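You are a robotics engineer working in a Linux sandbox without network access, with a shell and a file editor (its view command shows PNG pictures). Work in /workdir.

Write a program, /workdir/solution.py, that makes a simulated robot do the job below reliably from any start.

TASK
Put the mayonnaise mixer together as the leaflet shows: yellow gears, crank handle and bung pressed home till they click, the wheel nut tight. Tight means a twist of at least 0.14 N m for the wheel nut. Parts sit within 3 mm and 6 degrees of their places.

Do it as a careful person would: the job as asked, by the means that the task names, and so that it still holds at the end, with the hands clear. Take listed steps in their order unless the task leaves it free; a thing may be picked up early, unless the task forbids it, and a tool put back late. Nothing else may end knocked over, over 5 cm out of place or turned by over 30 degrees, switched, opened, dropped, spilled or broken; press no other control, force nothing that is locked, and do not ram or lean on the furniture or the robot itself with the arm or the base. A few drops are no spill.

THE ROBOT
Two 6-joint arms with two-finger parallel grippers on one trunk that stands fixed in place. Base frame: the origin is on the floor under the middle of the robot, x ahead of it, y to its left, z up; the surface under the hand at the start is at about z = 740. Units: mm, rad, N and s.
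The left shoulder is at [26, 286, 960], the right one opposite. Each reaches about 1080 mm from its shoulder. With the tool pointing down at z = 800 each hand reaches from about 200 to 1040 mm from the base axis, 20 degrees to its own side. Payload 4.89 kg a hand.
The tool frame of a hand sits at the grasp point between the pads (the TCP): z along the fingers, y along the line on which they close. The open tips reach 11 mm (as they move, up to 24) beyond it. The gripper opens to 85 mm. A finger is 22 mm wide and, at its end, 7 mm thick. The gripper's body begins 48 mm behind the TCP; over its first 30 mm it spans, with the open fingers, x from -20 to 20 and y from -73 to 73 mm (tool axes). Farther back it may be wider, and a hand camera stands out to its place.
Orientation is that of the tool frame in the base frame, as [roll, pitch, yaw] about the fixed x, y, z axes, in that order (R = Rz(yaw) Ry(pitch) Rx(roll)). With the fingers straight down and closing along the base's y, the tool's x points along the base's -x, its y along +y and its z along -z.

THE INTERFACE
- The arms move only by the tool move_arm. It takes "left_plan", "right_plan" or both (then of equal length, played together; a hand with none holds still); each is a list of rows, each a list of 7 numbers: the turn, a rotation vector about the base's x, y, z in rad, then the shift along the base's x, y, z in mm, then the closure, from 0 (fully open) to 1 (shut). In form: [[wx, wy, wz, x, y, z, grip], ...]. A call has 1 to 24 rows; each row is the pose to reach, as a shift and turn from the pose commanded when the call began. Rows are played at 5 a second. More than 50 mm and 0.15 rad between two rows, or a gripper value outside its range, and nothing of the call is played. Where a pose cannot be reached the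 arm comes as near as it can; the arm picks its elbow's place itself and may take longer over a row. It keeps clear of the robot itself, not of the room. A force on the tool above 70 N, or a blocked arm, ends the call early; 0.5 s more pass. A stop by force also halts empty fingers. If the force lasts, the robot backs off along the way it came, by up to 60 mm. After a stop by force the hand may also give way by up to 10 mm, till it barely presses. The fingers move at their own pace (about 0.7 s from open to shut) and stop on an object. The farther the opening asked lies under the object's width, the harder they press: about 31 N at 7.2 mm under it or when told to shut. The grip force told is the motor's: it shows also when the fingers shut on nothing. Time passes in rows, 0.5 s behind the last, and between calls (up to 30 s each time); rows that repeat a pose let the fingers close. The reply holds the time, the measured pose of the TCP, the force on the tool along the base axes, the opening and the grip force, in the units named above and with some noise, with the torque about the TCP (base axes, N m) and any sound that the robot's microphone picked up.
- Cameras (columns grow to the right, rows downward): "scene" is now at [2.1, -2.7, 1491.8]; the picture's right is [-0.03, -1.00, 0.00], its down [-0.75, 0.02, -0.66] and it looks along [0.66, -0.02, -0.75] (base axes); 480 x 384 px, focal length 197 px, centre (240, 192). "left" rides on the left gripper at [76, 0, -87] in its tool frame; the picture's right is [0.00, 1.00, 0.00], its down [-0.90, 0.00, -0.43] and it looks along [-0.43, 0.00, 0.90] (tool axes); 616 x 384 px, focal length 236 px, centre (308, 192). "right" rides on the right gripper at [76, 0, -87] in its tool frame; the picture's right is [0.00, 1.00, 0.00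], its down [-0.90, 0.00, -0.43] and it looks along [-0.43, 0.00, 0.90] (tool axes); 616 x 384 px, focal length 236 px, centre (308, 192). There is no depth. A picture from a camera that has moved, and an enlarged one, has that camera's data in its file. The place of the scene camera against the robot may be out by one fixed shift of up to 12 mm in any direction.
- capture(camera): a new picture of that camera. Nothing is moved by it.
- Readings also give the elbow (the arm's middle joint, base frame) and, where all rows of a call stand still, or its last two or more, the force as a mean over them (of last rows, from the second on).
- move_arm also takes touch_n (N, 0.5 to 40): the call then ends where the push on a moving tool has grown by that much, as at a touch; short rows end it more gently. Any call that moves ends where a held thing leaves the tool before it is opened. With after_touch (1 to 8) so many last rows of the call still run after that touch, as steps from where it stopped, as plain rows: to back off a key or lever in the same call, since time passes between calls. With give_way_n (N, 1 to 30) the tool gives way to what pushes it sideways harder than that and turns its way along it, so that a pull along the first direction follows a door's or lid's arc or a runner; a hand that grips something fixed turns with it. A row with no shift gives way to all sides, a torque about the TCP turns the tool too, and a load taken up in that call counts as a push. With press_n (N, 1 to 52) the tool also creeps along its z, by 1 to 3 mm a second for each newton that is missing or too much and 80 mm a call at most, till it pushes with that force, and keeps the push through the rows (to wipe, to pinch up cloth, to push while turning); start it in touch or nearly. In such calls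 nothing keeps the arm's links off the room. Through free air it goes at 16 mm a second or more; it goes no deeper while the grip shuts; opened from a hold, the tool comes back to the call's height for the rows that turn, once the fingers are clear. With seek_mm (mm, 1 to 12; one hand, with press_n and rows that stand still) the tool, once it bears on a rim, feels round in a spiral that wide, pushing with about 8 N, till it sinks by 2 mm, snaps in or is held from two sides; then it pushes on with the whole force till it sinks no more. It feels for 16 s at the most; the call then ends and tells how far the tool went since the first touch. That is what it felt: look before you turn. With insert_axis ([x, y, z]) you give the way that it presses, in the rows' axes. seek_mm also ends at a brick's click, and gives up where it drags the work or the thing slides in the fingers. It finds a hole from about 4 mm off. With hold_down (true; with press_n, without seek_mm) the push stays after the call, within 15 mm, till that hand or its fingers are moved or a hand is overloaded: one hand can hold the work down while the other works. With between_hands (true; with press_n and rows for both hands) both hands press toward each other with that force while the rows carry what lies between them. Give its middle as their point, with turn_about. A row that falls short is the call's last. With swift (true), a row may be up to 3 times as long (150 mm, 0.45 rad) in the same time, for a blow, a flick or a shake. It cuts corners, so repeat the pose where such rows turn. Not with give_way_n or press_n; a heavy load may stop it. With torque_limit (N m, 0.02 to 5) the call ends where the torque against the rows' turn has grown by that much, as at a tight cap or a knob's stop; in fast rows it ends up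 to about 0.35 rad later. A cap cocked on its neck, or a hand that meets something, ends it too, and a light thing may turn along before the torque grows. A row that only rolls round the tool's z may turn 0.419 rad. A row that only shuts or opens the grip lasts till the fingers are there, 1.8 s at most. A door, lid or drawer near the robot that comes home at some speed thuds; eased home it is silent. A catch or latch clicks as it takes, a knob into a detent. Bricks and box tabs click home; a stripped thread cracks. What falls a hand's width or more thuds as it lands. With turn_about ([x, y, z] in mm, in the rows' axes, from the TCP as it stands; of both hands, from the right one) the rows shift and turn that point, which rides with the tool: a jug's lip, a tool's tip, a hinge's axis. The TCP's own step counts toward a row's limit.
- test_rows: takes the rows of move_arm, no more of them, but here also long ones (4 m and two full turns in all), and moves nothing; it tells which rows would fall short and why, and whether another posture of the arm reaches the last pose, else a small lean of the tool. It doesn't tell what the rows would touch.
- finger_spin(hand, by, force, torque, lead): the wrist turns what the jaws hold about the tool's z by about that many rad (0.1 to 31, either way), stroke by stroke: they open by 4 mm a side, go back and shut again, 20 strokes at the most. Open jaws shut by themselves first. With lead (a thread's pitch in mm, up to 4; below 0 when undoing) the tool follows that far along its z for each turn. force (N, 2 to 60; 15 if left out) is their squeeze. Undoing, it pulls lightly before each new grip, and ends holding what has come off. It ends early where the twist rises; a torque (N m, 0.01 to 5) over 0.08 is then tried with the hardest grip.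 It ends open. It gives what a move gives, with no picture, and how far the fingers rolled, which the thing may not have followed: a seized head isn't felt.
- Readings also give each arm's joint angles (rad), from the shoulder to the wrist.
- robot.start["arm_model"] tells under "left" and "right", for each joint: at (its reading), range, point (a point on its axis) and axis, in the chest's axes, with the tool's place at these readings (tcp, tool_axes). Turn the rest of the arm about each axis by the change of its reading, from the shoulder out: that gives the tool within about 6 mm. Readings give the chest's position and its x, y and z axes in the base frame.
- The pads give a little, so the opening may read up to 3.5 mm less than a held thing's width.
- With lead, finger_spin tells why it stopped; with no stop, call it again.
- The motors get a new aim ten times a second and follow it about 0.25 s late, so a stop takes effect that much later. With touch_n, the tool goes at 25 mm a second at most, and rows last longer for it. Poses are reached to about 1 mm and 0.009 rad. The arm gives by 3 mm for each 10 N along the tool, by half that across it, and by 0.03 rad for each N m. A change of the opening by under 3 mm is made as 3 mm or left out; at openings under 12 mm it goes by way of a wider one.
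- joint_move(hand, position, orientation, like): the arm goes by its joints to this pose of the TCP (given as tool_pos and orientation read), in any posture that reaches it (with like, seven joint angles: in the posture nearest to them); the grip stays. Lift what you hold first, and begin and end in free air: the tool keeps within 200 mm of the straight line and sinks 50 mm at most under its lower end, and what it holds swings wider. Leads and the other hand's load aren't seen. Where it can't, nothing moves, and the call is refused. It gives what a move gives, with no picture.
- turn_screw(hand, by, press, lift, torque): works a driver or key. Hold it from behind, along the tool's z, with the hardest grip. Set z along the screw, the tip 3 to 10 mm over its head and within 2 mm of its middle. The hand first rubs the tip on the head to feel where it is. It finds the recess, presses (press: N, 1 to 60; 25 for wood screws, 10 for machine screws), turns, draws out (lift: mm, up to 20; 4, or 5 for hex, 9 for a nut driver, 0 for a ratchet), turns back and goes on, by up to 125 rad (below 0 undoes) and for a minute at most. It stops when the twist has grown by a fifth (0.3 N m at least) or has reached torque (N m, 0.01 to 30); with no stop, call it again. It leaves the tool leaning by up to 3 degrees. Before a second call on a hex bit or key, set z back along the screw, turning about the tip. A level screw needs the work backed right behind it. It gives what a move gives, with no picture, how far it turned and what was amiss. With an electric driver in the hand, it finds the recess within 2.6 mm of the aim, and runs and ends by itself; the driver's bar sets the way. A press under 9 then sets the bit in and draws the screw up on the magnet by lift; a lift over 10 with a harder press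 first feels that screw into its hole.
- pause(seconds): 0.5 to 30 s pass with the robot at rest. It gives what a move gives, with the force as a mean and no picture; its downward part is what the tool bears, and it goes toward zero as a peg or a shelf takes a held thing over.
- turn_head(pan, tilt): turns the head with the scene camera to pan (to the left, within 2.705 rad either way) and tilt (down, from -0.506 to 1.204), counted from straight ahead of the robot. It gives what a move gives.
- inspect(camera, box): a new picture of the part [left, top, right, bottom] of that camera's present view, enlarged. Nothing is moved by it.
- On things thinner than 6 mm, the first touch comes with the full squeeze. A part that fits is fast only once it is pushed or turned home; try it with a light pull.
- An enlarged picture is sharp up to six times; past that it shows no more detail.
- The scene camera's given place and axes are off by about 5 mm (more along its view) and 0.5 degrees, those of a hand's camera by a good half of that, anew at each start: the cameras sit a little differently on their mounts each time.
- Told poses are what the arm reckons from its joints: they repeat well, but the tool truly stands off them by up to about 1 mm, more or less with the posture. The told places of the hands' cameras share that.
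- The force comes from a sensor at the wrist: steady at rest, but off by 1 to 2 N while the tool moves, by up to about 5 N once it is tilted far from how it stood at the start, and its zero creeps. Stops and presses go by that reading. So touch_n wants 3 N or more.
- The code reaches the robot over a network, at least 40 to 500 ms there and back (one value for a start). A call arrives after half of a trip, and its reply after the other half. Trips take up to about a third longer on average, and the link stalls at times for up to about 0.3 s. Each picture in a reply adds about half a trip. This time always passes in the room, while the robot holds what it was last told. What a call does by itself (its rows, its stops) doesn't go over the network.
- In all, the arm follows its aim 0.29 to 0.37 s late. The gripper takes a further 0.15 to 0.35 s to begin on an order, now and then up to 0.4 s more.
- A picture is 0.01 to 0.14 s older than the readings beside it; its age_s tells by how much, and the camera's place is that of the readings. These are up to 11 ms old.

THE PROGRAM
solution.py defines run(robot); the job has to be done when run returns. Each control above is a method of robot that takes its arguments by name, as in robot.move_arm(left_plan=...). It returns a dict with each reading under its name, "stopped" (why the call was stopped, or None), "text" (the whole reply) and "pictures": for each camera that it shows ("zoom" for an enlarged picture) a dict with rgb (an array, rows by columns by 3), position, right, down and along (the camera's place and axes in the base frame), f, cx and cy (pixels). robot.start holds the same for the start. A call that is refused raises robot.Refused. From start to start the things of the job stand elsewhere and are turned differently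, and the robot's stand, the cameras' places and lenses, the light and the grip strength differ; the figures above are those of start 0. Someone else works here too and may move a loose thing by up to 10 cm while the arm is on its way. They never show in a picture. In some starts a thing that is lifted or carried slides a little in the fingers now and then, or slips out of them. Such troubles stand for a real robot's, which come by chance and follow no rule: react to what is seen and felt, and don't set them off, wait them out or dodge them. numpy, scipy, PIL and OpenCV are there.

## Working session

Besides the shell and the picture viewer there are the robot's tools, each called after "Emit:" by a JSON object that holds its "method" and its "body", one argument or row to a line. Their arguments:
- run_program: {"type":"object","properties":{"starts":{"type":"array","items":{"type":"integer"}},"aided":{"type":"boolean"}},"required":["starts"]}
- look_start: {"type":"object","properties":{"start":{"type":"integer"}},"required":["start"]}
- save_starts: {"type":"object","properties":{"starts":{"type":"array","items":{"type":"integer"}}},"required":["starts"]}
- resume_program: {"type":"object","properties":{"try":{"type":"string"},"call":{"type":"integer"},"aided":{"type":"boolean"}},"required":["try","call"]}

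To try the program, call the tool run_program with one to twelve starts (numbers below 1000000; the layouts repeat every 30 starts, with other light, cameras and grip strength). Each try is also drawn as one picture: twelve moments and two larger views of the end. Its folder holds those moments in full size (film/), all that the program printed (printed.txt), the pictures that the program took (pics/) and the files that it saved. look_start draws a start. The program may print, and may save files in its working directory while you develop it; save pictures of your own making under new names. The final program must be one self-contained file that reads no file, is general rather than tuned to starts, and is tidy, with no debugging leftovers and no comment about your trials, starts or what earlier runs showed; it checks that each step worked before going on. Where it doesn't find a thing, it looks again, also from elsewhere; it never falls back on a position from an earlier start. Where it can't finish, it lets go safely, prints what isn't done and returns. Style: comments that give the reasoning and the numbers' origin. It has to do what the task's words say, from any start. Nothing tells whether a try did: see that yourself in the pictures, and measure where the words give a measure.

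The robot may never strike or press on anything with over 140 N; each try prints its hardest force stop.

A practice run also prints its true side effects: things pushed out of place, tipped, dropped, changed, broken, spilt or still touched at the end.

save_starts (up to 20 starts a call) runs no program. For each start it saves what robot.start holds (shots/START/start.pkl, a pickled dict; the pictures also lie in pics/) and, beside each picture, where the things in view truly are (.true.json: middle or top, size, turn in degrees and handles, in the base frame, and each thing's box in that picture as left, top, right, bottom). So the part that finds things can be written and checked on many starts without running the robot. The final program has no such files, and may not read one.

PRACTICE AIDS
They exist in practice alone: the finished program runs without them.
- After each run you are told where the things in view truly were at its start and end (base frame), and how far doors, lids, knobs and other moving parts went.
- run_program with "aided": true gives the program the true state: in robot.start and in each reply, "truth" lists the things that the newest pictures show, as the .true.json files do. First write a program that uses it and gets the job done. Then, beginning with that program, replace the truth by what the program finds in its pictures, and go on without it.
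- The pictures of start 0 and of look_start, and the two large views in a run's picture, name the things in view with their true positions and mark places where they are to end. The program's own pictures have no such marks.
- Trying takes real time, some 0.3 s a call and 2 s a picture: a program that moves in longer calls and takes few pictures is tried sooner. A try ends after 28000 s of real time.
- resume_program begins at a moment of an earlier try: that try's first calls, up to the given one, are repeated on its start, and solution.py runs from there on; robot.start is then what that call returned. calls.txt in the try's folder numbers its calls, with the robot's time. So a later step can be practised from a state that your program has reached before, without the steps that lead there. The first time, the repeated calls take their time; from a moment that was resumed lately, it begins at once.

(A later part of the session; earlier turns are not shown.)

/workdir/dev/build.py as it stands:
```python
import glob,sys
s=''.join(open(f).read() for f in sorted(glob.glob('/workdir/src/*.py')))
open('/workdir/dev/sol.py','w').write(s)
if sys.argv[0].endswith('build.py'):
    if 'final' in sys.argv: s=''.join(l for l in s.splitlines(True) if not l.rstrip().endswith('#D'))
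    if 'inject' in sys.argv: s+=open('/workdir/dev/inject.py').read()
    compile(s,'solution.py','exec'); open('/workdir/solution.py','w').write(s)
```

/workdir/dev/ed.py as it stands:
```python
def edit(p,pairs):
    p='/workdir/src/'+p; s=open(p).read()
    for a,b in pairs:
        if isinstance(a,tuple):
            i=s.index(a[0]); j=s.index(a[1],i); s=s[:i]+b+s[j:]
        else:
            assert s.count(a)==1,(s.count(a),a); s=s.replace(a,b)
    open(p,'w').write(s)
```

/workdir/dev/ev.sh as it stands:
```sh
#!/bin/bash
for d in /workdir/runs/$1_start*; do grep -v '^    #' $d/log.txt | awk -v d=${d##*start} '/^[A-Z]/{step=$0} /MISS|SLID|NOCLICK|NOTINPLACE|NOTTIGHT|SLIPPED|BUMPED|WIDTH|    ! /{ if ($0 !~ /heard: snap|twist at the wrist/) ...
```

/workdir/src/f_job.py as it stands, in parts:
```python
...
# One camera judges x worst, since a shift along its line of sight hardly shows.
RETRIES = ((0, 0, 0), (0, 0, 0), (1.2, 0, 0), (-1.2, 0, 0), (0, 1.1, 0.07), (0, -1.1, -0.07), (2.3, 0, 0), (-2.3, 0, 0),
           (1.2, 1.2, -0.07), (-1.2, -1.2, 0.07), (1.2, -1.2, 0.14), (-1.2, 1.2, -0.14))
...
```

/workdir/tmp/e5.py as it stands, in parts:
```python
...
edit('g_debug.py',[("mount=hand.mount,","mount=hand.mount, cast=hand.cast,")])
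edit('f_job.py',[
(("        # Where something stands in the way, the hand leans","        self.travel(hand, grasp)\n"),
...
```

Emit:
{"method": "run_program", "body": {
  "starts": [15,45,2,6,21,24],
  "aided": true
}}

```text
start 15: the program ran to its end; ended at 976 s after 479 calls; force stops 0; side effects: none; picture: runs/033_start15/film.png
truly, at the start (base frame, mm): mixer jar middle [704.0, 3.0, 786.0], turned -27.0 degrees; mixer beater middle [607.0, 484.0, 795.0], turned -100.0 degrees; mixer beater middle [589.0, 386.0, 795.0], turned -100.0 degrees; mixer lid middle [754.0, 397.0, 768.0], turned -100.0 degrees; crank wheel middle [707.0, -176.0, 755.0], turned -87.0 degrees; oil dripper middle [816.0, -161.0, 775.0], turned -87.0 degrees; dripper needle middle [820.0, -231.0, 784.0], turned -87.0 degrees; small gear middle [602.0, -181.0, 755.0], turned -87.0 degrees; small gear middle [607.0, -280.0, 755.0], turned -87.0 degrees; wheel nut middle [711.0, -256.0, 751.0], turned -87.0 degrees; crank handle middle [713.0, -316.0, 760.0], turned -87.0 degrees; lid bung middle [823.0, -301.0, 758.0], turned -87.0 degrees; whisk tray middle [695.0, 407.0, 751.0], turned -100.0 degrees; gear tray middle [715.0, -235.0, 753.0], turned -87.0 degrees; mixer leaflet middle [987.0, 53.0, 873.0], turned -90.0 degrees
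truly, at the end (base frame, mm): mixer jar middle [704.0, 3.0, 786.0], turned -27.0 degrees; mixer beater middle [711.0, 0.0, 807.0], turned -117.0 degrees; mixer beater middle [674.0, 19.0, 807.0], turned -117.0 degrees; mixer lid middle [703.0, 3.0, 850.0], turned -27.0 degrees; crank wheel middle [756.0, -23.0, 853.0], turned -25.0 degrees; oil dripper middle [667.0, 53.0, 859.0], turned -64.0 degrees; dripper needle middle [667.0, 53.0, 874.0], turned -73.0 degrees; small gear middle [711.0, 0.0, 854.0], turned -117.0 degrees; small gear middle [674.0, 19.0, 854.0], turned -78.0 degrees; wheel nut middle [756.0, -24.0, 871.0], turned -98.0 degrees; crank handle middle [777.0, -33.0, 870.0], turned -74.0 degrees; lid bung middle [642.0, 3.0, 844.0], turned -31.0 degrees; whisk tray middle [695.0, 407.0, 751.0], turned -100.0 degrees

start 45: the program ran to its end; ended at 1057 s after 485 calls; force stops 0; side effects: none; picture: runs/033_start45/film.png
truly, at the start (base frame, mm): mixer jar middle [704.0, 3.0, 786.0], turned -27.0 degrees; mixer beater middle [607.0, 484.0, 795.0], turned -100.0 degrees; mixer beater middle [590.0, 385.0, 795.0], turned -100.0 degrees; mixer lid middle [754.0, 396.0, 768.0], turned -100.0 degrees; crank wheel middle [707.0, -176.0, 755.0], turned -87.0 degrees; oil dripper middle [816.0, -161.0, 775.0], turned -87.0 degrees; dripper needle middle [820.0, -231.0, 784.0], turned -87.0 degrees; small gear middle [602.0, -181.0, 755.0], turned -87.0 degrees; small gear middle [607.0, -281.0, 755.0], turned -87.0 degrees; wheel nut middle [711.0, -256.0, 751.0], turned -87.0 degrees; crank handle middle [713.0, -316.0, 760.0], turned -87.0 degrees; lid bung middle [823.0, -301.0, 758.0], turned -87.0 degrees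; gear tray middle [715.0, -236.0, 753.0], turned -87.0 degrees; whisk tray middle [695.0, 407.0, 751.0], turned -100.0 degrees; mixer leaflet middle [987.0, 53.0, 873.0], turned -90.0 degrees
truly, at the end (base frame, mm): mixer jar middle [704.0, 3.0, 786.0], turned -27.0 degrees; mixer beater middle [712.0, -1.0, 807.0], turned -117.0 degrees; mixer beater middle [674.0, 18.0, 807.0], turned -117.0 degrees; mixer lid middle [704.0, 2.0, 850.0], turned -27.0 degrees; crank wheel middle [756.0, -24.0, 853.0], turned -27.0 degrees; oil dripper middle [667.0, 53.0, 859.0], turned -60.0 degrees; dripper needle middle [667.0, 53.0, 874.0], turned -90.0 degrees; small gear middle [712.0, -1.0, 854.0], turned -117.0 degrees; small gear middle [674.0, 18.0, 854.0], turned -78.0 degrees; wheel nut middle [756.0, -24.0, 871.0], turned -118.0 degrees; crank handle middle [777.0, -34.0, 870.0], turned -80.0 degrees; lid bung middle [642.0, 3.0, 844.0], turned -30.0 degrees; whisk tray middle [695.0, 407.0, 751.0], turned -100.0 degrees

start 2: the program ran to its end; ended at 939 s after 477 calls; force stops 0; side effects: none; picture: runs/033_start2/film.png
truly, at the start (base frame, mm): mixer jar middle [721.0, -14.0, 786.0], turned -26.0 degrees; mixer beater middle [554.0, 378.0, 795.0], turned -91.0 degrees; mixer beater middle [552.0, 278.0, 795.0], turned -91.0 degrees; mixer lid middle [713.0, 314.0, 768.0], turned -91.0 degrees; crank wheel middle [636.0, -223.0, 755.0], turned -90.0 degrees; oil dripper middle [746.0, -213.0, 775.0], turned -90.0 degrees; dripper needle middle [746.0, -283.0, 784.0], turned -90.0 degrees; small gear middle [531.0, -224.0, 755.0], turned -90.0 degrees; small gear middle [531.0, -324.0, 755.0], turned -90.0 degrees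; wheel nut middle [636.0, -303.0, 751.0], turned -90.0 degrees; crank handle middle [637.0, -363.0, 760.0], turned -90.0 degrees; lid bung middle [747.0, -353.0, 758.0], turned -90.0 degrees; whisk tray middle [653.0, 316.0, 751.0], turned -91.0 degrees; gear tray middle [641.0, -283.0, 753.0], turned -90.0 degrees; mixer leaflet middle [948.0, -8.0, 873.0], turned -89.0 degrees
truly, at the end (base frame, mm): mixer jar middle [721.0, -14.0, 786.0], turned -26.0 degrees; mixer beater middle [690.0, 1.0, 807.0], turned -115.0 degrees; mixer beater middle [728.0, -18.0, 807.0], turned -115.0 degrees; mixer lid middle [721.0, -14.0, 850.0], turned -26.0 degrees; crank wheel middle [774.0, -40.0, 853.0], turned -25.0 degrees; oil dripper middle [684.0, 34.0, 859.0], turned -66.0 degrees; dripper needle middle [684.0, 34.0, 874.0], turned -90.0 degrees; small gear middle [728.0, -18.0, 854.0], turned -116.0 degrees; small gear middle [690.0, 1.0, 854.0], turned -77.0 degrees; wheel nut middle [774.0, -40.0, 871.0], turned -119.0 degrees; crank handle middle [795.0, -49.0, 870.0], turned -77.0 degrees; lid bung middle [660.0, -16.0, 844.0], turned -29.0 degrees; whisk tray middle [653.0, 316.0, 751.0], turned -91.0 degrees; gear tray middle [641.0, -283.0, 753.0], turned -90.0 degrees

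start 6: the program ran to its end; ended at 1045 s after 501 calls; force stops 0; side effects: none; picture: runs/033_start6/film.png
truly, at the start (base frame, mm): mixer jar middle [689.0, 69.0, 786.0], turned 56.0 degrees; mixer beater middle [555.0, 405.0, 795.0], turned -92.0 degrees; mixer beater middle [552.0, 305.0, 795.0], turned -92.0 degrees; mixer lid middle [713.0, 340.0, 768.0], turned -92.0 degrees; crank wheel middle [649.0, -223.0, 755.0], turned -90.0 degrees; oil dripper middle [759.0, -212.0, 775.0], turned -90.0 degrees; dripper needle middle [760.0, -282.0, 784.0], turned -90.0 degrees; small gear middle [544.0, -224.0, 755.0], turned -90.0 degrees; small gear middle [545.0, -324.0, 755.0], turned -90.0 degrees; wheel nut middle [650.0, -303.0, 751.0], turned -90.0 degrees; crank handle middle [650.0, -363.0, 760.0], turned -90.0 degrees; lid bung middle [760.0, -352.0, 758.0], turned -90.0 degrees; whisk tray middle [653.0, 342.0, 751.0], turned -92.0 degrees; gear tray middle [655.0, -283.0, 753.0], turned -90.0 degrees; mixer leaflet middle [941.0, 58.0, 873.0], turned -91.0 degrees
truly, at the end (base frame, mm): mixer jar middle [689.0, 69.0, 786.0], turned 56.0 degrees; mixer beater middle [670.0, 41.0, 807.0], turned -122.0 degrees; mixer beater middle [694.0, 76.0, 807.0], turned -33.0 degrees; mixer lid middle [689.0, 70.0, 850.0], turned 56.0 degrees; crank wheel middle [722.0, 119.0, 853.0], turned 57.0 degrees; oil dripper middle [635.0, 40.0, 859.0], turned -63.0 degrees; dripper needle middle [635.0, 40.0, 874.0], turned -72.0 degrees; small gear middle [694.0, 76.0, 854.0], turned -34.0 degrees; small gear middle [670.0, 41.0, 854.0], turned -97.0 degrees; wheel nut middle [722.0, 119.0, 871.0], turned -103.0 degrees; crank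 handle middle [734.0, 138.0, 870.0], turned -73.0 degrees; lid bung middle [682.0, 8.0, 844.0], turned 172.0 degrees; whisk tray middle [653.0, 342.0, 751.0], turned -92.0 degrees; gear tray middle [655.0, -283.0, 753.0], turned -90.0 degrees

start 21: the program ran to its end; ended at 1056 s after 480 calls; force stops 0; side effects: none; picture: runs/033_start21/film.png
truly, at the start (base frame, mm): mixer jar middle [698.0, -47.0, 786.0], turned -91.0 degrees; mixer beater middle [562.0, 415.0, 795.0], turned -78.0 degrees; mixer beater middle [583.0, 318.0, 795.0], turned -78.0 degrees; mixer lid middle [731.0, 389.0, 768.0], turned -78.0 degrees; crank wheel middle [594.0, -267.0, 755.0], turned -88.0 degrees; oil dripper middle [703.0, -254.0, 775.0], turned -88.0 degrees; dripper needle middle [705.0, -324.0, 784.0], turned -88.0 degrees; small gear middle [489.0, -270.0, 755.0], turned -88.0 degrees; small gear middle [491.0, -370.0, 755.0], turned -88.0 degrees; wheel nut middle [596.0, -347.0, 751.0], turned -88.0 degrees; crank handle middle [597.0, -407.0, 760.0], turned -88.0 degrees; lid bung middle [707.0, -394.0, 758.0], turned -88.0 degrees; gear tray middle [600.0, -327.0, 753.0], turned -88.0 degrees; whisk tray middle [673.0, 377.0, 751.0], turned -78.0 degrees; mixer leaflet middle [900.0, -11.0, 873.0], turned -91.0 degrees
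truly, at the end (base frame, mm): mixer jar middle [698.0, -48.0, 786.0], turned -91.0 degrees; mixer beater middle [699.0, -14.0, 807.0], turned -88.0 degrees; mixer beater middle [699.0, -56.0, 807.0], turned -89.0 degrees; mixer lid middle [698.0, -48.0, 850.0], turned -91.0 degrees; crank wheel middle [697.0, -107.0, 853.0], turned -89.0 degrees; oil dripper middle [728.0, 7.0, 859.0], turned -64.0 degrees; dripper needle middle [728.0, 6.0, 874.0], turned -89.0 degrees; small gear middle [699.0, -14.0, 854.0], turned -90.0 degrees; small gear middle [699.0, -56.0, 854.0], turned -1.0 degrees; wheel nut middle [697.0, -107.0, 871.0], turned -132.0 degrees; crank handle middle [698.0, -130.0, 870.0], turned -134.0 degrees; lid bung middle [671.0, 8.0, 844.0], turned -93.0 degrees; gear tray middle [600.0, -327.0, 753.0], turned -88.0 degrees; whisk tray middle [673.0, 377.0, 751.0], turned -78.0 degrees

start 24: the program ran to its end; ended at 920 s after 460 calls; force stops 0; side effects: none; picture: runs/033_start24/film.png
truly, at the start (base frame, mm): mixer jar middle [557.0, 64.0, 786.0], turned 18.0 degrees; mixer beater middle [540.0, 469.0, 795.0], turned -78.0 degrees; mixer beater middle [561.0, 371.0, 795.0], turned -78.0 degrees; mixer lid middle [709.0, 443.0, 768.0], turned -78.0 degrees; crank wheel middle [589.0, -138.0, 755.0], turned -81.0 degrees; oil dripper middle [696.0, -111.0, 775.0], turned -81.0 degrees; dripper needle middle [707.0, -180.0, 784.0], turned -81.0 degrees; small gear middle [485.0, -155.0, 755.0], turned -81.0 degrees; small gear middle [501.0, -254.0, 755.0], turned -81.0 degrees; wheel nut middle [601.0, -217.0, 751.0], turned -81.0 degrees; crank handle middle [611.0, -277.0, 760.0], turned -81.0 degrees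; lid bung middle [718.0, -249.0, 758.0], turned -81.0 degrees; gear tray middle [603.0, -197.0, 753.0], turned -81.0 degrees; whisk tray middle [650.0, 431.0, 751.0], turned -78.0 degrees; mixer leaflet middle [896.0, 47.0, 873.0], turned -90.0 degrees
truly, at the end (base frame, mm): mixer jar middle [557.0, 64.0, 786.0], turned 18.0 degrees; mixer beater middle [524.0, 53.0, 807.0], turned -72.0 degrees; mixer beater middle [565.0, 66.0, 807.0], turned -72.0 degrees; mixer lid middle [557.0, 63.0, 850.0], turned 18.0 degrees; crank wheel middle [612.0, 82.0, 853.0], turned 18.0 degrees; oil dripper middle [495.0, 73.0, 859.0], turned -58.0 degrees; dripper needle middle [495.0, 73.0, 874.0], turned -81.0 degrees; small gear middle [565.0, 66.0, 854.0], turned -72.0 degrees; small gear middle [524.0, 53.0, 854.0], turned -84.0 degrees; wheel nut middle [613.0, 82.0, 871.0], turned -108.0 degrees; crank handle middle [634.0, 89.0, 870.0], turned -38.0 degrees; lid bung middle [513.0, 20.0, 844.0], turned 13.0 degrees; whisk tray middle [650.0, 431.0, 751.0], turned -78.0 degrees; gear tray middle [603.0, -197.0, 753.0], turned -81.0 degrees
```

```bash
cd /workdir && for d in runs/033_start*; do echo "== $d"; cat $d/printed.txt | head -5; grep -E "INJECT|room|foot|lay clear|measure|BUMPED|WIDTH|SLIPPED|^CRANK WHEEL|^WHEEL NUT" $d/log.txt | awk '/^CRANK WHEEL/{p=1} /^CRANK HANDLE/{p=0} p' | cut -c1-170 | head -24; done; dev/ev.sh 033
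```

```text
== runs/033_start15
CRANK WHEEL
  INJECT move crank wheel [ 706.73 -175.3 ] [ 753.57 -210.23] 41 14.507399709968736 0.0
  room [0.]
  foot 64.3 [ 753.9 -209.9  762.8] 0.02
  lay clear [ 520. -430.    0.]
    ! right stopped in row 22 (right hand): the held thing left the tool; the commanded pose is now the measured one [] [ 520.8 -430.5  822.2] 42.0 t 442.7
  SLIPPED [ 520.56 -430.3   803.4 ]
  measure crank wheel [(0.71, 0), (0.24, 161), (0.24, 161)] [ 520.31 -409.79  751.08] [ 519.04 -409.33  755.  ]
  room [22.29]
WHEEL NUT
  INJECT move wheel nut [ 710.36 -255.32] [ 766.05 -175.06] 216 11.23994519099009 0.17453292519943295
  room [7.91]
  room [7.99]
  room [6.61]
  room [8.52]
  room [58.7]
== runs/033_start2
CRANK WHEEL
  INJECT move crank wheel [ 636.19 -223.6 ] [ 685.96 -234.68] 58 14.829521102483854 -0.17453292519943295
  room [0.]
  foot 64.4 [ 685.4 -234.5  763.1] 0.04
  lay clear [ 550. -250.    0.]
  measure crank wheel [(0.72, 0)] [ 550.01 -250.04  754.62] [ 550.05 -250.48  754.8 ]
  room [25.16]
WHEEL NUT
  INJECT move wheel nut [ 636.87 -303.9 ] [ 718.47 -291.26] 47 9.124895981879149 0.3490658503988659
  room [12.04]
  room [6.8]
  room [7.54]
  room [7.67]
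  room [61.95]
== runs/033_start21
CRANK WHEEL
  INJECT move crank wheel [ 593.71 -268.02] [ 644.14 -274.99] 55 14.62500429418651 0.3490658503988659
  room [0.]
  foot 64.1 [ 644.6 -274.6  763.5] -0.08
  lay clear [ 520. -310.    0.]
  measure crank wheel [(0.73, 0)] [ 519.2  -309.5   754.93] [ 519.31 -310.06  755.1 ]
  room [26.]
WHEEL NUT
  INJECT move wheel nut [ 595.68 -347.91] [ 683.69 -352.57] 36 8.386404543944494 1.0471975511965976
  room [7.57]
  room [6.67]
  room [9.44]
  room [8.52]
  room [62.81]
== runs/033_start24
CRANK WHEEL
  INJECT move crank wheel [ 588.03 -138.76] [ 653.03 -171.54] 28 3.164658541687004 0.17453292519943295
    ! right stopped in row 3 (right hand): the held thing left the tool; the commanded pose is now the measured one ['heard: thud'] [ 652.8 -171.8  927.6] 46.7 t 356.3
  SLIPPED [ 652.76 -171.84  908.6 ]
  room [0.]
  foot 64.4 [ 653.5 -170.9  763.3] 0.22
  lay clear [ 760. -430.    0.]
  measure crank wheel [(0.72, 0)] [ 760.94 -429.37  750.61] [ 760.57 -429.89  751.3 ]
  room [75.09]
WHEEL NUT
  INJECT move wheel nut [ 600.67 -218.07] [ 657.84 -147.66] 31 4.624036408917505 0.3490658503988659
  room [4.35]
  room [6.86]
  room [8.64]
  room [9.23]
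  room [58.87]
== runs/033_start45
CRANK WHEEL
  INJECT move crank wheel [ 706.99 -176.15] [ 758.28 -219.35] 49 10.986030493788329 0.0
  room [0.]
  foot 63.6 [ 758.2 -219.3  763.4] 0.06
  lay clear [ 520. -430.    0.]
  measure crank wheel [(0.73, 0)] [ 520.04 -429.88  750.98] [ 519.53 -429.96  750.8 ]
  room [37.95]
WHEEL NUT
  INJECT move wheel nut [ 710.83 -256.03] [ 790.71 -232.39] 37 4.806385427810456 0.3490658503988659
  room [7.4]
  room [6.62]
  room [10.85]
  room [9.]
  room [58.86]
== runs/033_start6
CRANK WHEEL
  INJECT move crank wheel [ 649.79 -222.98] [ 697.83 -244.38] 3 14.324649106073593 -0.17453292519943295
  room [0.]
  foot 63.9 [ 698.7 -243.8  763.4] -0.02
  lay clear [ 580. -250.    0.]
  measure crank wheel [(0.71, 0)] [ 580.63 -250.06  755.11] [ 579.98 -250.37  754.6 ]
  room [28.28]
WHEEL NUT
  INJECT move wheel nut [ 650.15 -301.8 ] [ 734.58 -307.02] 79 9.124895959095056 0.5235987755982988
  room [6.81]
  room [7.15]
  room [8.16]
  room [8.28]
  room [61.8]
15 FIRST GEAR:  grip 0.34 0.59 [-0.81 -0.02 -0.04 -0.05  0.02  0.02] [ -0.58  -0.25  -1.14   0.05  -0.21 -12.29] SLID
15 CRANK WHEEL:  confirm crank wheel 0.03 [0.67 5.   0.  ] -83.9 [-0.26 -0.22]
15 CRANK WHEEL:    ! right stopped in row 22 (right hand): the held thing left the tool; the commanded pose is now the measured one [] [ 520.8 -430.5  822.2] 42.0 t 442.7
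15 CRANK WHEEL:  SLIPPED [ 520.56 -430.3   803.4 ]
15 CRANK WHEEL:  confirm crank wheel 0.08 [ 3.86  6.55 -0.  ] -111.5 [-0.05 -0.05]
15 CRANK WHEEL:  grip 0.31 0.6 [-0.5   0.12 -0.02  0.03 -0.03  0.29] [-0.52  0.14 -0.01  0.13  0.06 -4.21] SLID
15 WHEEL NUT:  confirm wheel nut 0.0 [ 1.92  1.43 -0.  ] 0.0 
2 CRANK WHEEL:  confirm crank wheel 0.03 [ 4.27 -9.18  0.  ] -95.8 [-0.2 -0.2]
2 WHEEL NUT:  confirm wheel nut 0.01 [ 2.41  4.82 -0.  ] 0.0 
21 CRANK WHEEL:  confirm crank wheel 0.04 [ 6.2  -8.37  0.  ] 67.9 [-0.19 -0.15]
21 WHEEL NUT:  confirm wheel nut 0.0 [ 0.33  1.89 -0.  ] -0.0 
24 CRANK WHEEL:    ! right stopped in row 3 (right hand): the held thing left the tool; the commanded pose is now the measured one ['heard: thud'] [ 652.8 -171.8  927.6] 46.7 t 356.3
24 CRANK WHEEL:  SLIPPED [ 652.76 -171.84  908.6 ]
24 CRANK WHEEL:  grip 0.23 0.56 [ 0.21  0.06  0.01  0.21 -0.01 -0.5 ] [-0.39  0.49  2.24 -0.14  0.23 -3.58] SLID
24 WHEEL NUT:  confirm wheel nut 0.01 [-1.42 -0.54 -0.  ] 0.0 
24 CRANK HANDLE:  grip 0.55 0.69 [-0.87 -0.14 -0.03  0.16 -0.02  0.  ] [-0.44 -0.14 -1.08  0.26  0.29 -0.  ] SLID
24 NEEDLE:  grip 0.28 0.67 [-0.01 -0.35 -0.    0.1   0.03  0.  ] [ 1.55 -0.45  1.02  0.22  0.28  0.  ] SLID
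45 CRANK WHEEL:  confirm crank wheel 0.03 [ 8.57 -3.41  0.  ] -87.1 [-0.25 -0.23]
45 CRANK WHEEL:  grip 0.26 0.62 [ 0.43 -0.28  0.02  0.24  0.01 -0.31] [ 0.03 -0.35  2.28  0.1   0.84 -2.99] SLID
45 WHEEL NUT:  confirm wheel nut 0.0 [ 2.27  0.02 -0.  ] 0.0 
45 CRANK HANDLE:  grip 0.18 0.69 [-0.16  0.17 -0.01 -0.03 -0.    0.  ] [-0.46  0.29 -2.75 -0.15 -0.12  0.  ] SLID
6 CRANK WHEEL:  confirm crank wheel 0.03 [-7.48 -0.71 -0.  ] -86.3 [-0.27 -0.23]
6 WHEEL NUT:  confirm wheel nut 0.01 [ 0.7  -5.29 -0.  ] -0.0 
6 WHEEL NUT:  grip 0.31 0.7 [ 0.18  0.06  0.01 -0.07  0.02  0.  ] [ 0.24  0.21  2.31 -0.05  0.    0.  ] SLID
6 WHEEL NUT:  MISS
```

```bash
cd /workdir && cat src/c_parts.py; grep -n "def gripper" -A28 src/*.py | cut -c1-160; grep -B3 -A8 "lay clear" runs/033_start15/log.txt | cut -c1-200
```

```text
# ------------------------------------------------------------------ the kit
# The sizes are measured in close-up pictures, to about 0.2 mm; the places are the leaflet's.

TABLE = 740.0
TRAY = TABLE + 4
SOCKETS = (-34.0, 8.0)  # along the jar; the lid has its shaft holes over them
POST, PIN = 59.0, 22.6  # the wheel's post on the lid, the handle's pin on the wheel
BUNG_HOLE, DRIPPER_HOLE = (-55.0, -28.0), (-55.0, 28.0)
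GEAR_PITCH, WHEEL_PITCH = 2 * np.pi / 14, 2 * np.pi / 20


@dataclass(eq=False)
class Kind:
    """One sort of part."""
    name: str
    solids: list
    paint: dict             # colour: points at the part that show it
    least: float            # its edges agree at least this well where it is there, and half as well where not
    sure: float             # a find from afar with this merit is no look-alike
    size: tuple             # its radius and height
    grip: tuple = ()        # where the fingertips go
    width: float = 0.0      # between the pads there
    skew: float = np.pi     # how far the pads may stand askew of the part's x axis
    period: float = 0.0     # the turn that brings it back onto itself; 0 if it is round
    likeness: float = 0.0   # the turn after which it looks nearly the same
    holder: tuple = ()      # what it stands in, in the tray
    floor: float = TRAY     # the height of its foot there
    entry: float = 0.0      # how far above its seat it first meets its mate
    snug: float = 0.0       # how far above its seat its click fit may begin to bind; 0 if it has none
    large: bool = False     # whether it shows well enough without enlarging
    rest: np.ndarray = field(default_factory=pose_of)  # its pose on the floor, where that isn't upright


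def spots(xs, ys, zs):
    return np.array(list(itertools.product(xs, ys, zs)), float)


def round_about(radius, z, count=12):
    return np.array([(radius * np.cos(a), radius * np.sin(a), z) for a in np.arange(count) * 2 * np.pi / count])


JAR = Kind(
    "jar",
    [Glass((-80, -55, 0), (80, 55, 7), corner=6), Glass((-72, -47.3, 0), (72, 47.3, 93), corner=10)]
    + [Lathe([(8.9, 16), (8.9, 36)], at=(x, 0), bore=[(4.5, 33), (6.6, 36)]) for x in SOCKETS],
    {"cool": spots((-55, -13, 30, 55), (-25, 25), [12]), "dark": spots(SOCKETS, (-5, 5), [30])},
    least=0.45, sure=0.85, size=(85, 93), period=2 * np.pi, likeness=np.pi, floor=TABLE, large=True)
BEATER = Kind(
    "beater",
    [Lathe([(2.5, 0), (3.9, 2), (3.9, 85.7), (2.9, 86.5), (2.9, 101), (1.9, 103)]),
     Wires([(4, 24.5), (16.8, 29.2), (16.8, 53.7), (4, 64)], 0.95)],
    {"busy": np.vstack([round_about(16.8, z, 4) for z in (30, 42, 53)] + [[(0, 0, 101)]]), "bare": round_about(40, 20)},
    least=0.3, sure=0.53, size=(19, 103), grip=(0, 0, 68), width=8, period=np.pi / 2, likeness=np.pi / 2,
    holder=[Lathe([(8.5, 0), (8.5, 17.5)])], entry=20)
LID = Kind(
    "lid",
    [Block((-76, -51, 8), (76, 51, 14),
           holes=[(x, 0, 4.5) for x in SOCKETS] + [(*BUNG_HOLE, 6.1), (*DRIPPER_HOLE, 5.2)]),
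     Block((-22, -49.3, 14), (18, -40.3, 34), corner=2),
     Lathe([(9, 14), (9, 16), (4.8, 16), (4.8, 35.3), (3, 37.5), (3, 45.7), (2.2, 47)], at=(POST, 0))],
    {"pale": spots((-68, -15, 30, 68), (-42, -15, 15, 42), [14])},
    least=0.55, sure=0.85, size=(80, 47), grip=(-2, -44.8, 16.5), width=8, skew=0, period=2 * np.pi, likeness=np.pi,
    entry=25, large=True)
GEAR = Kind(
    "yellow gear",
    [Lathe([(17.3, 0), (17.3, 7.8), (10, 7.8), (10, 20.4), (9, 22)], socket=3.3),
     Teeth(14, [(17.4, 1.9), (21, 1.7), (23, 0.7)], 7.8)],
    {"yellow": spots((-10, 0, 10), (-10, 0, 10), [8])},
    least=0.4, sure=0.65, size=(23, 22), grip=(0, 0, 10), width=20, period=GEAR_PITCH, likeness=GEAR_PITCH,
    entry=16, snug=3)
WHEEL = Kind(
    "crank wheel",
    [Lathe([(26.3, 0), (26.3, 7.8), (10.9, 7.8), (10.9, 20)], bore=[(5.4, 0), (5.4, 20)], socket=5.4),
     Teeth(20, [(26.4, 1.85), (30, 1.65), (32, 0.7)], 7.8),
     Lathe([(4.3, 8), (4.3, 11.4), (2.75, 11.4), (2.75, 21), (2, 22)], at=(PIN, 0))],
    {"red": spots((-15, 0, 15), (-15, 15), [8])},
    least=0.4, sure=0.6, size=(32, 22), grip=(0, 0, 10), width=22, skew=0.4, period=2 * np.pi, likeness=WHEEL_PITCH,
    entry=31)
NUT = Kind(
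    "wheel nut",
    [Lathe([(11.6, 0), (11.6, 13.6), (10.7, 15)], socket=3.4)],
    {"busy": round_about(11.3, 13), "bare": np.vstack([round_about(23, 7), round_about(4, 15, 4)])},
    least=0.31, sure=0.52, size=(12, 15), grip=(0, 0, 6), width=23, entry=2.5)
HANDLE = Kind(
    "crank handle",
    [Lathe([(7.9, 0), (7.8, 12.3), (8.75, 27.8), (6, 33)])],
    {"dark": spots((-3, 3), (-3, 3), (6, 18, 30))},
    least=0.55, sure=0.88, size=(9, 33), grip=(0, 0, 16), width=17.5, entry=10, snug=3)
BUNG = Kind(
    "bung",
    [Lathe([(3.5, 0), (5.9, 2.2), (5.9, 10.2), (9, 10.2), (9, 26.5), (8, 28)])],
    {"blue": spots((-4, 4), (-4, 4), (20, 27))},
    least=0.5, sure=0.75, size=(11, 28), grip=(0, 0, 15), width=18,
    holder=[Lathe([(11, 0), (11, 10)])], entry=10, snug=11)
DRIPPER = Kind(
    "dripper",
    [Lathe([(3, 0), (4.8, 1.4), (4.8, 12), (9, 12), (9, 28), (22, 44.4), (22, 62)],
           bore=[(3, 28), (19, 44), (19, 62)])],
    {"green": spots((-12, 0, 12), (-12, 0, 12), [56])},
    least=0.55, sure=0.75, size=(22, 62), grip=(0, 0, 45), width=44, holder=[Lathe([(10, 0), (10, 12)])], entry=12)
NEEDLE = Kind(
    "needle",
    [Lathe([(1, 0), (2.1, 1.8), (2.1, 19.8), (5.1, 19.8), (5.1, 22.8), (2.1, 22.8), (2.1, 61.3), (7, 61.3),
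            (7, 74.4), (6, 76)])],
    {"dark": spots((-2, 2), (-2, 2), [3]), "grey": spots((-3, 3), (-3, 3), [72])},
    least=0.45, sure=0.81, size=(7, 76), grip=(0, 0, 60), width=14,
    holder=[Lathe([(7.1, -2), (7.1, 19.6)])], floor=TRAY + 2, entry=20)
GEAR_TRAY = Kind(  # it counts only for its rim, which the fingers keep clear of
    "tray",
    [Glass((-118, -163, 0), (118, 163, 26), corner=20)],
    {"grey": spots((-105, 105), (-50, 0, 50), [4])},
    least=0.4, sure=0.6, size=(0, 26), period=np.pi, likeness=np.pi, floor=TABLE, large=True)


@dataclass
class Fall:
    """What counts for a sort of part once it has fallen."""
    tilts: tuple  # the degrees from upright at which it comes to rest
    reach: float  # how far from its foot one hand may hold it, clear of the other's usual grip
    width: float  # between the pads there


FALLS = {"beater": Fall((90,), 22, 8), "yellow gear": Fall((0, 135, 180), 9, 45), "crank wheel": Fall((0, 180), 9, 63),
         "wheel nut": Fall((0, 90, 180), 5, 23), "crank handle": Fall((0, 88, 180), 13, 16),
         "bung": Fall((90, 180), 9.5, 12), "dripper": Fall((69, 180), 27, 18), "needle": Fall((88,), 50, 4)}


def lying(kind, tilt):
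    """The kind as it lies on the floor, tilted by so many degrees."""
    (radius, height), paint = kind.size, kind.paint
    rest = pose_of(axes=turn([0, np.radians(tilt), 0])) @ pose_of([0, 0, -height / 2], np.pi / 4)
    outline = edges_from(np.array([0, 900, 0]), [(kind.solids, rest)], 0.5)[0]
    middle_height = -outline[:, 2].min()
    if tilt % 180:
        kind = replace(kind, size=(max(radius, height / 2), height), period=2 * np.pi, likeness=2 * np.pi)
    if len(paint) > 1:  # bright metal has no colour of its own, but it shows as edges on a calm floor
        paint = {"busy": apply(inverse(rest), outline[::len(outline) // 16]),
                 "calm": apply(inverse(rest), round_about(kind.size[0] + 14, 0))}
    # It may lean on something, and then agrees less well with this pose.
    return replace(kind, paint=paint, least=0.75 * kind.least, floor=TRAY, rest=shifted(rest, middle_height * UP))


def fingertip(opening):
    """How far the tips reach beyond the TCP: they swing on an arc, from 24 mm when shut to 11 when open."""
    return 24 - 76 + np.sqrt(76 ** 2 - (opening / 2) ** 2)


def gripper(opening):
    """The gripper in the tool frame: on either side a finger, its link and half of the body."""
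    tip, half = fingertip(opening), opening / 2 - 0.7  # the pads sink into what they hold
    solids = []
    for x, near, far, top, end in ((11.3, 0, 8.2, tip - 38, tip), (9, 7, 16.7, tip - 38, tip - 3),
                                   (20, 0, 75 - half, -120, tip - 36)):
        solids += [Block((-x, half + near, top), (x, half + far, end)),
                   Block((-x, -half - far, top), (x, -half - near, end))]
    return solids


WRIST = Block((-45, -45, -200), (105, 45, -62))  # room for the wrist and the camera, in the tool frame
src/c_parts.py:150:def gripper(opening):
src/c_parts.py-151-    """The gripper in the tool frame: on either side a finger, its link and half of the body."""
src/c_parts.py-152-    tip, half = fingertip(opening), opening / 2 - 0.7  # the pads sink into what they hold
src/c_parts.py-153-    solids = []
src/c_parts.py-154-    for x, near, far, top, end in ((11.3, 0, 8.2, tip - 38, tip), (9, 7, 16.7, tip - 38, tip - 3),
src/c_parts.py-155-                                   (20, 0, 75 - half, -120, tip - 36)):
src/c_parts.py-156-        solids += [Block((-x, half + near, top), (x, half + far, end)),
src/c_parts.py-157-                   Block((-x, -half - far, top), (x, -half - near, end))]
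src/c_parts.py-158-    return solids
src/c_parts.py-159-
src/c_parts.py-160-
src/c_parts.py-161-WRIST = Block((-45, -45, -200), (105, 45, -62))  # room for the wrist and the camera, in the tool frame
  confirm crank wheel 0.72 [-0.35 -1.12 -0.  ] -85.8 [0.54 0.64]
  room [0.]
  foot 64.3 [ 753.9 -209.9  762.8] 0.02
  lay clear [ 520. -430.    0.]
    ! right stopped in row 22 (right hand): the held thing left the tool; the commanded pose is now the measured one [] [ 520.8 -430.5  822.2] 42.0 t 442.7
  SLIPPED [ 520.56 -430.3   803.4 ]
    #68
  confirm crank wheel 0.08 [ 3.86  6.55 -0.  ] -111.5 [-0.05 -0.05]
  cast right [-0.05  0.04]
    #69
    #70
    #71
```

```bash
cd /workdir && grep -n "" runs/033_start15/calls.txt | awk -F'[ :]+' '$0 ~ /4[2-4][0-9]\.[0-9]/' | cut -c1-220 | head -20; ls runs/033_start15 runs/033_start15/film
```

```text
238:238 424.1 s move_arm
239:239 426.0 s move_arm
240:240 428.4 s move_arm
241:241 430.4 s move_arm
242:242 432.2 s move_arm
243:243 433.4 s move_arm
244:244 435.1 s move_arm
245:245 437.9 s move_arm
246:246 442.7 s move_arm
247:247 444.4 s move_arm
248:248 446.0 s move_arm
249:249 447.6 s move_arm
runs/033_start15:
calls.txt
film
film.png
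log.txt
pics
printed.txt
solution.py
views.pkl

runs/033_start15/film:
00_0s.png
01_39s.png
02_80s.png
03_117s.png
04_150s.png
05_189s.png
06_262s.png
07_329s.png
08_414s.png
09_588s.png
10_799s.png
11_976s.png
```

```bash
cd /workdir && python - <<'E'
import sys; sys.path.insert(0,'dev')
from ed import edit
edit('f_job.py',[("(0, 0, 0), (1.2, 0, 0), (-1.2, 0, 0),","(0, 0, 0), (-1.2, 0, 0), (1.2, 0, 0),")])
E
python dev/build.py && grep -n "^RETRIES" -A1 solution.py
```

```text
910:RETRIES = ((0, 0, 0), (0, 0, 0), (-1.2, 0, 0), (1.2, 0, 0), (0, 1.1, 0.07), (0, -1.1, -0.07), (2.3, 0, 0), (-2.3, 0, 0),
911-           (1.2, 1.2, -0.07), (-1.2, -1.2, 0.07), (1.2, -1.2, 0.14), (-1.2, 1.2, -0.14))
```

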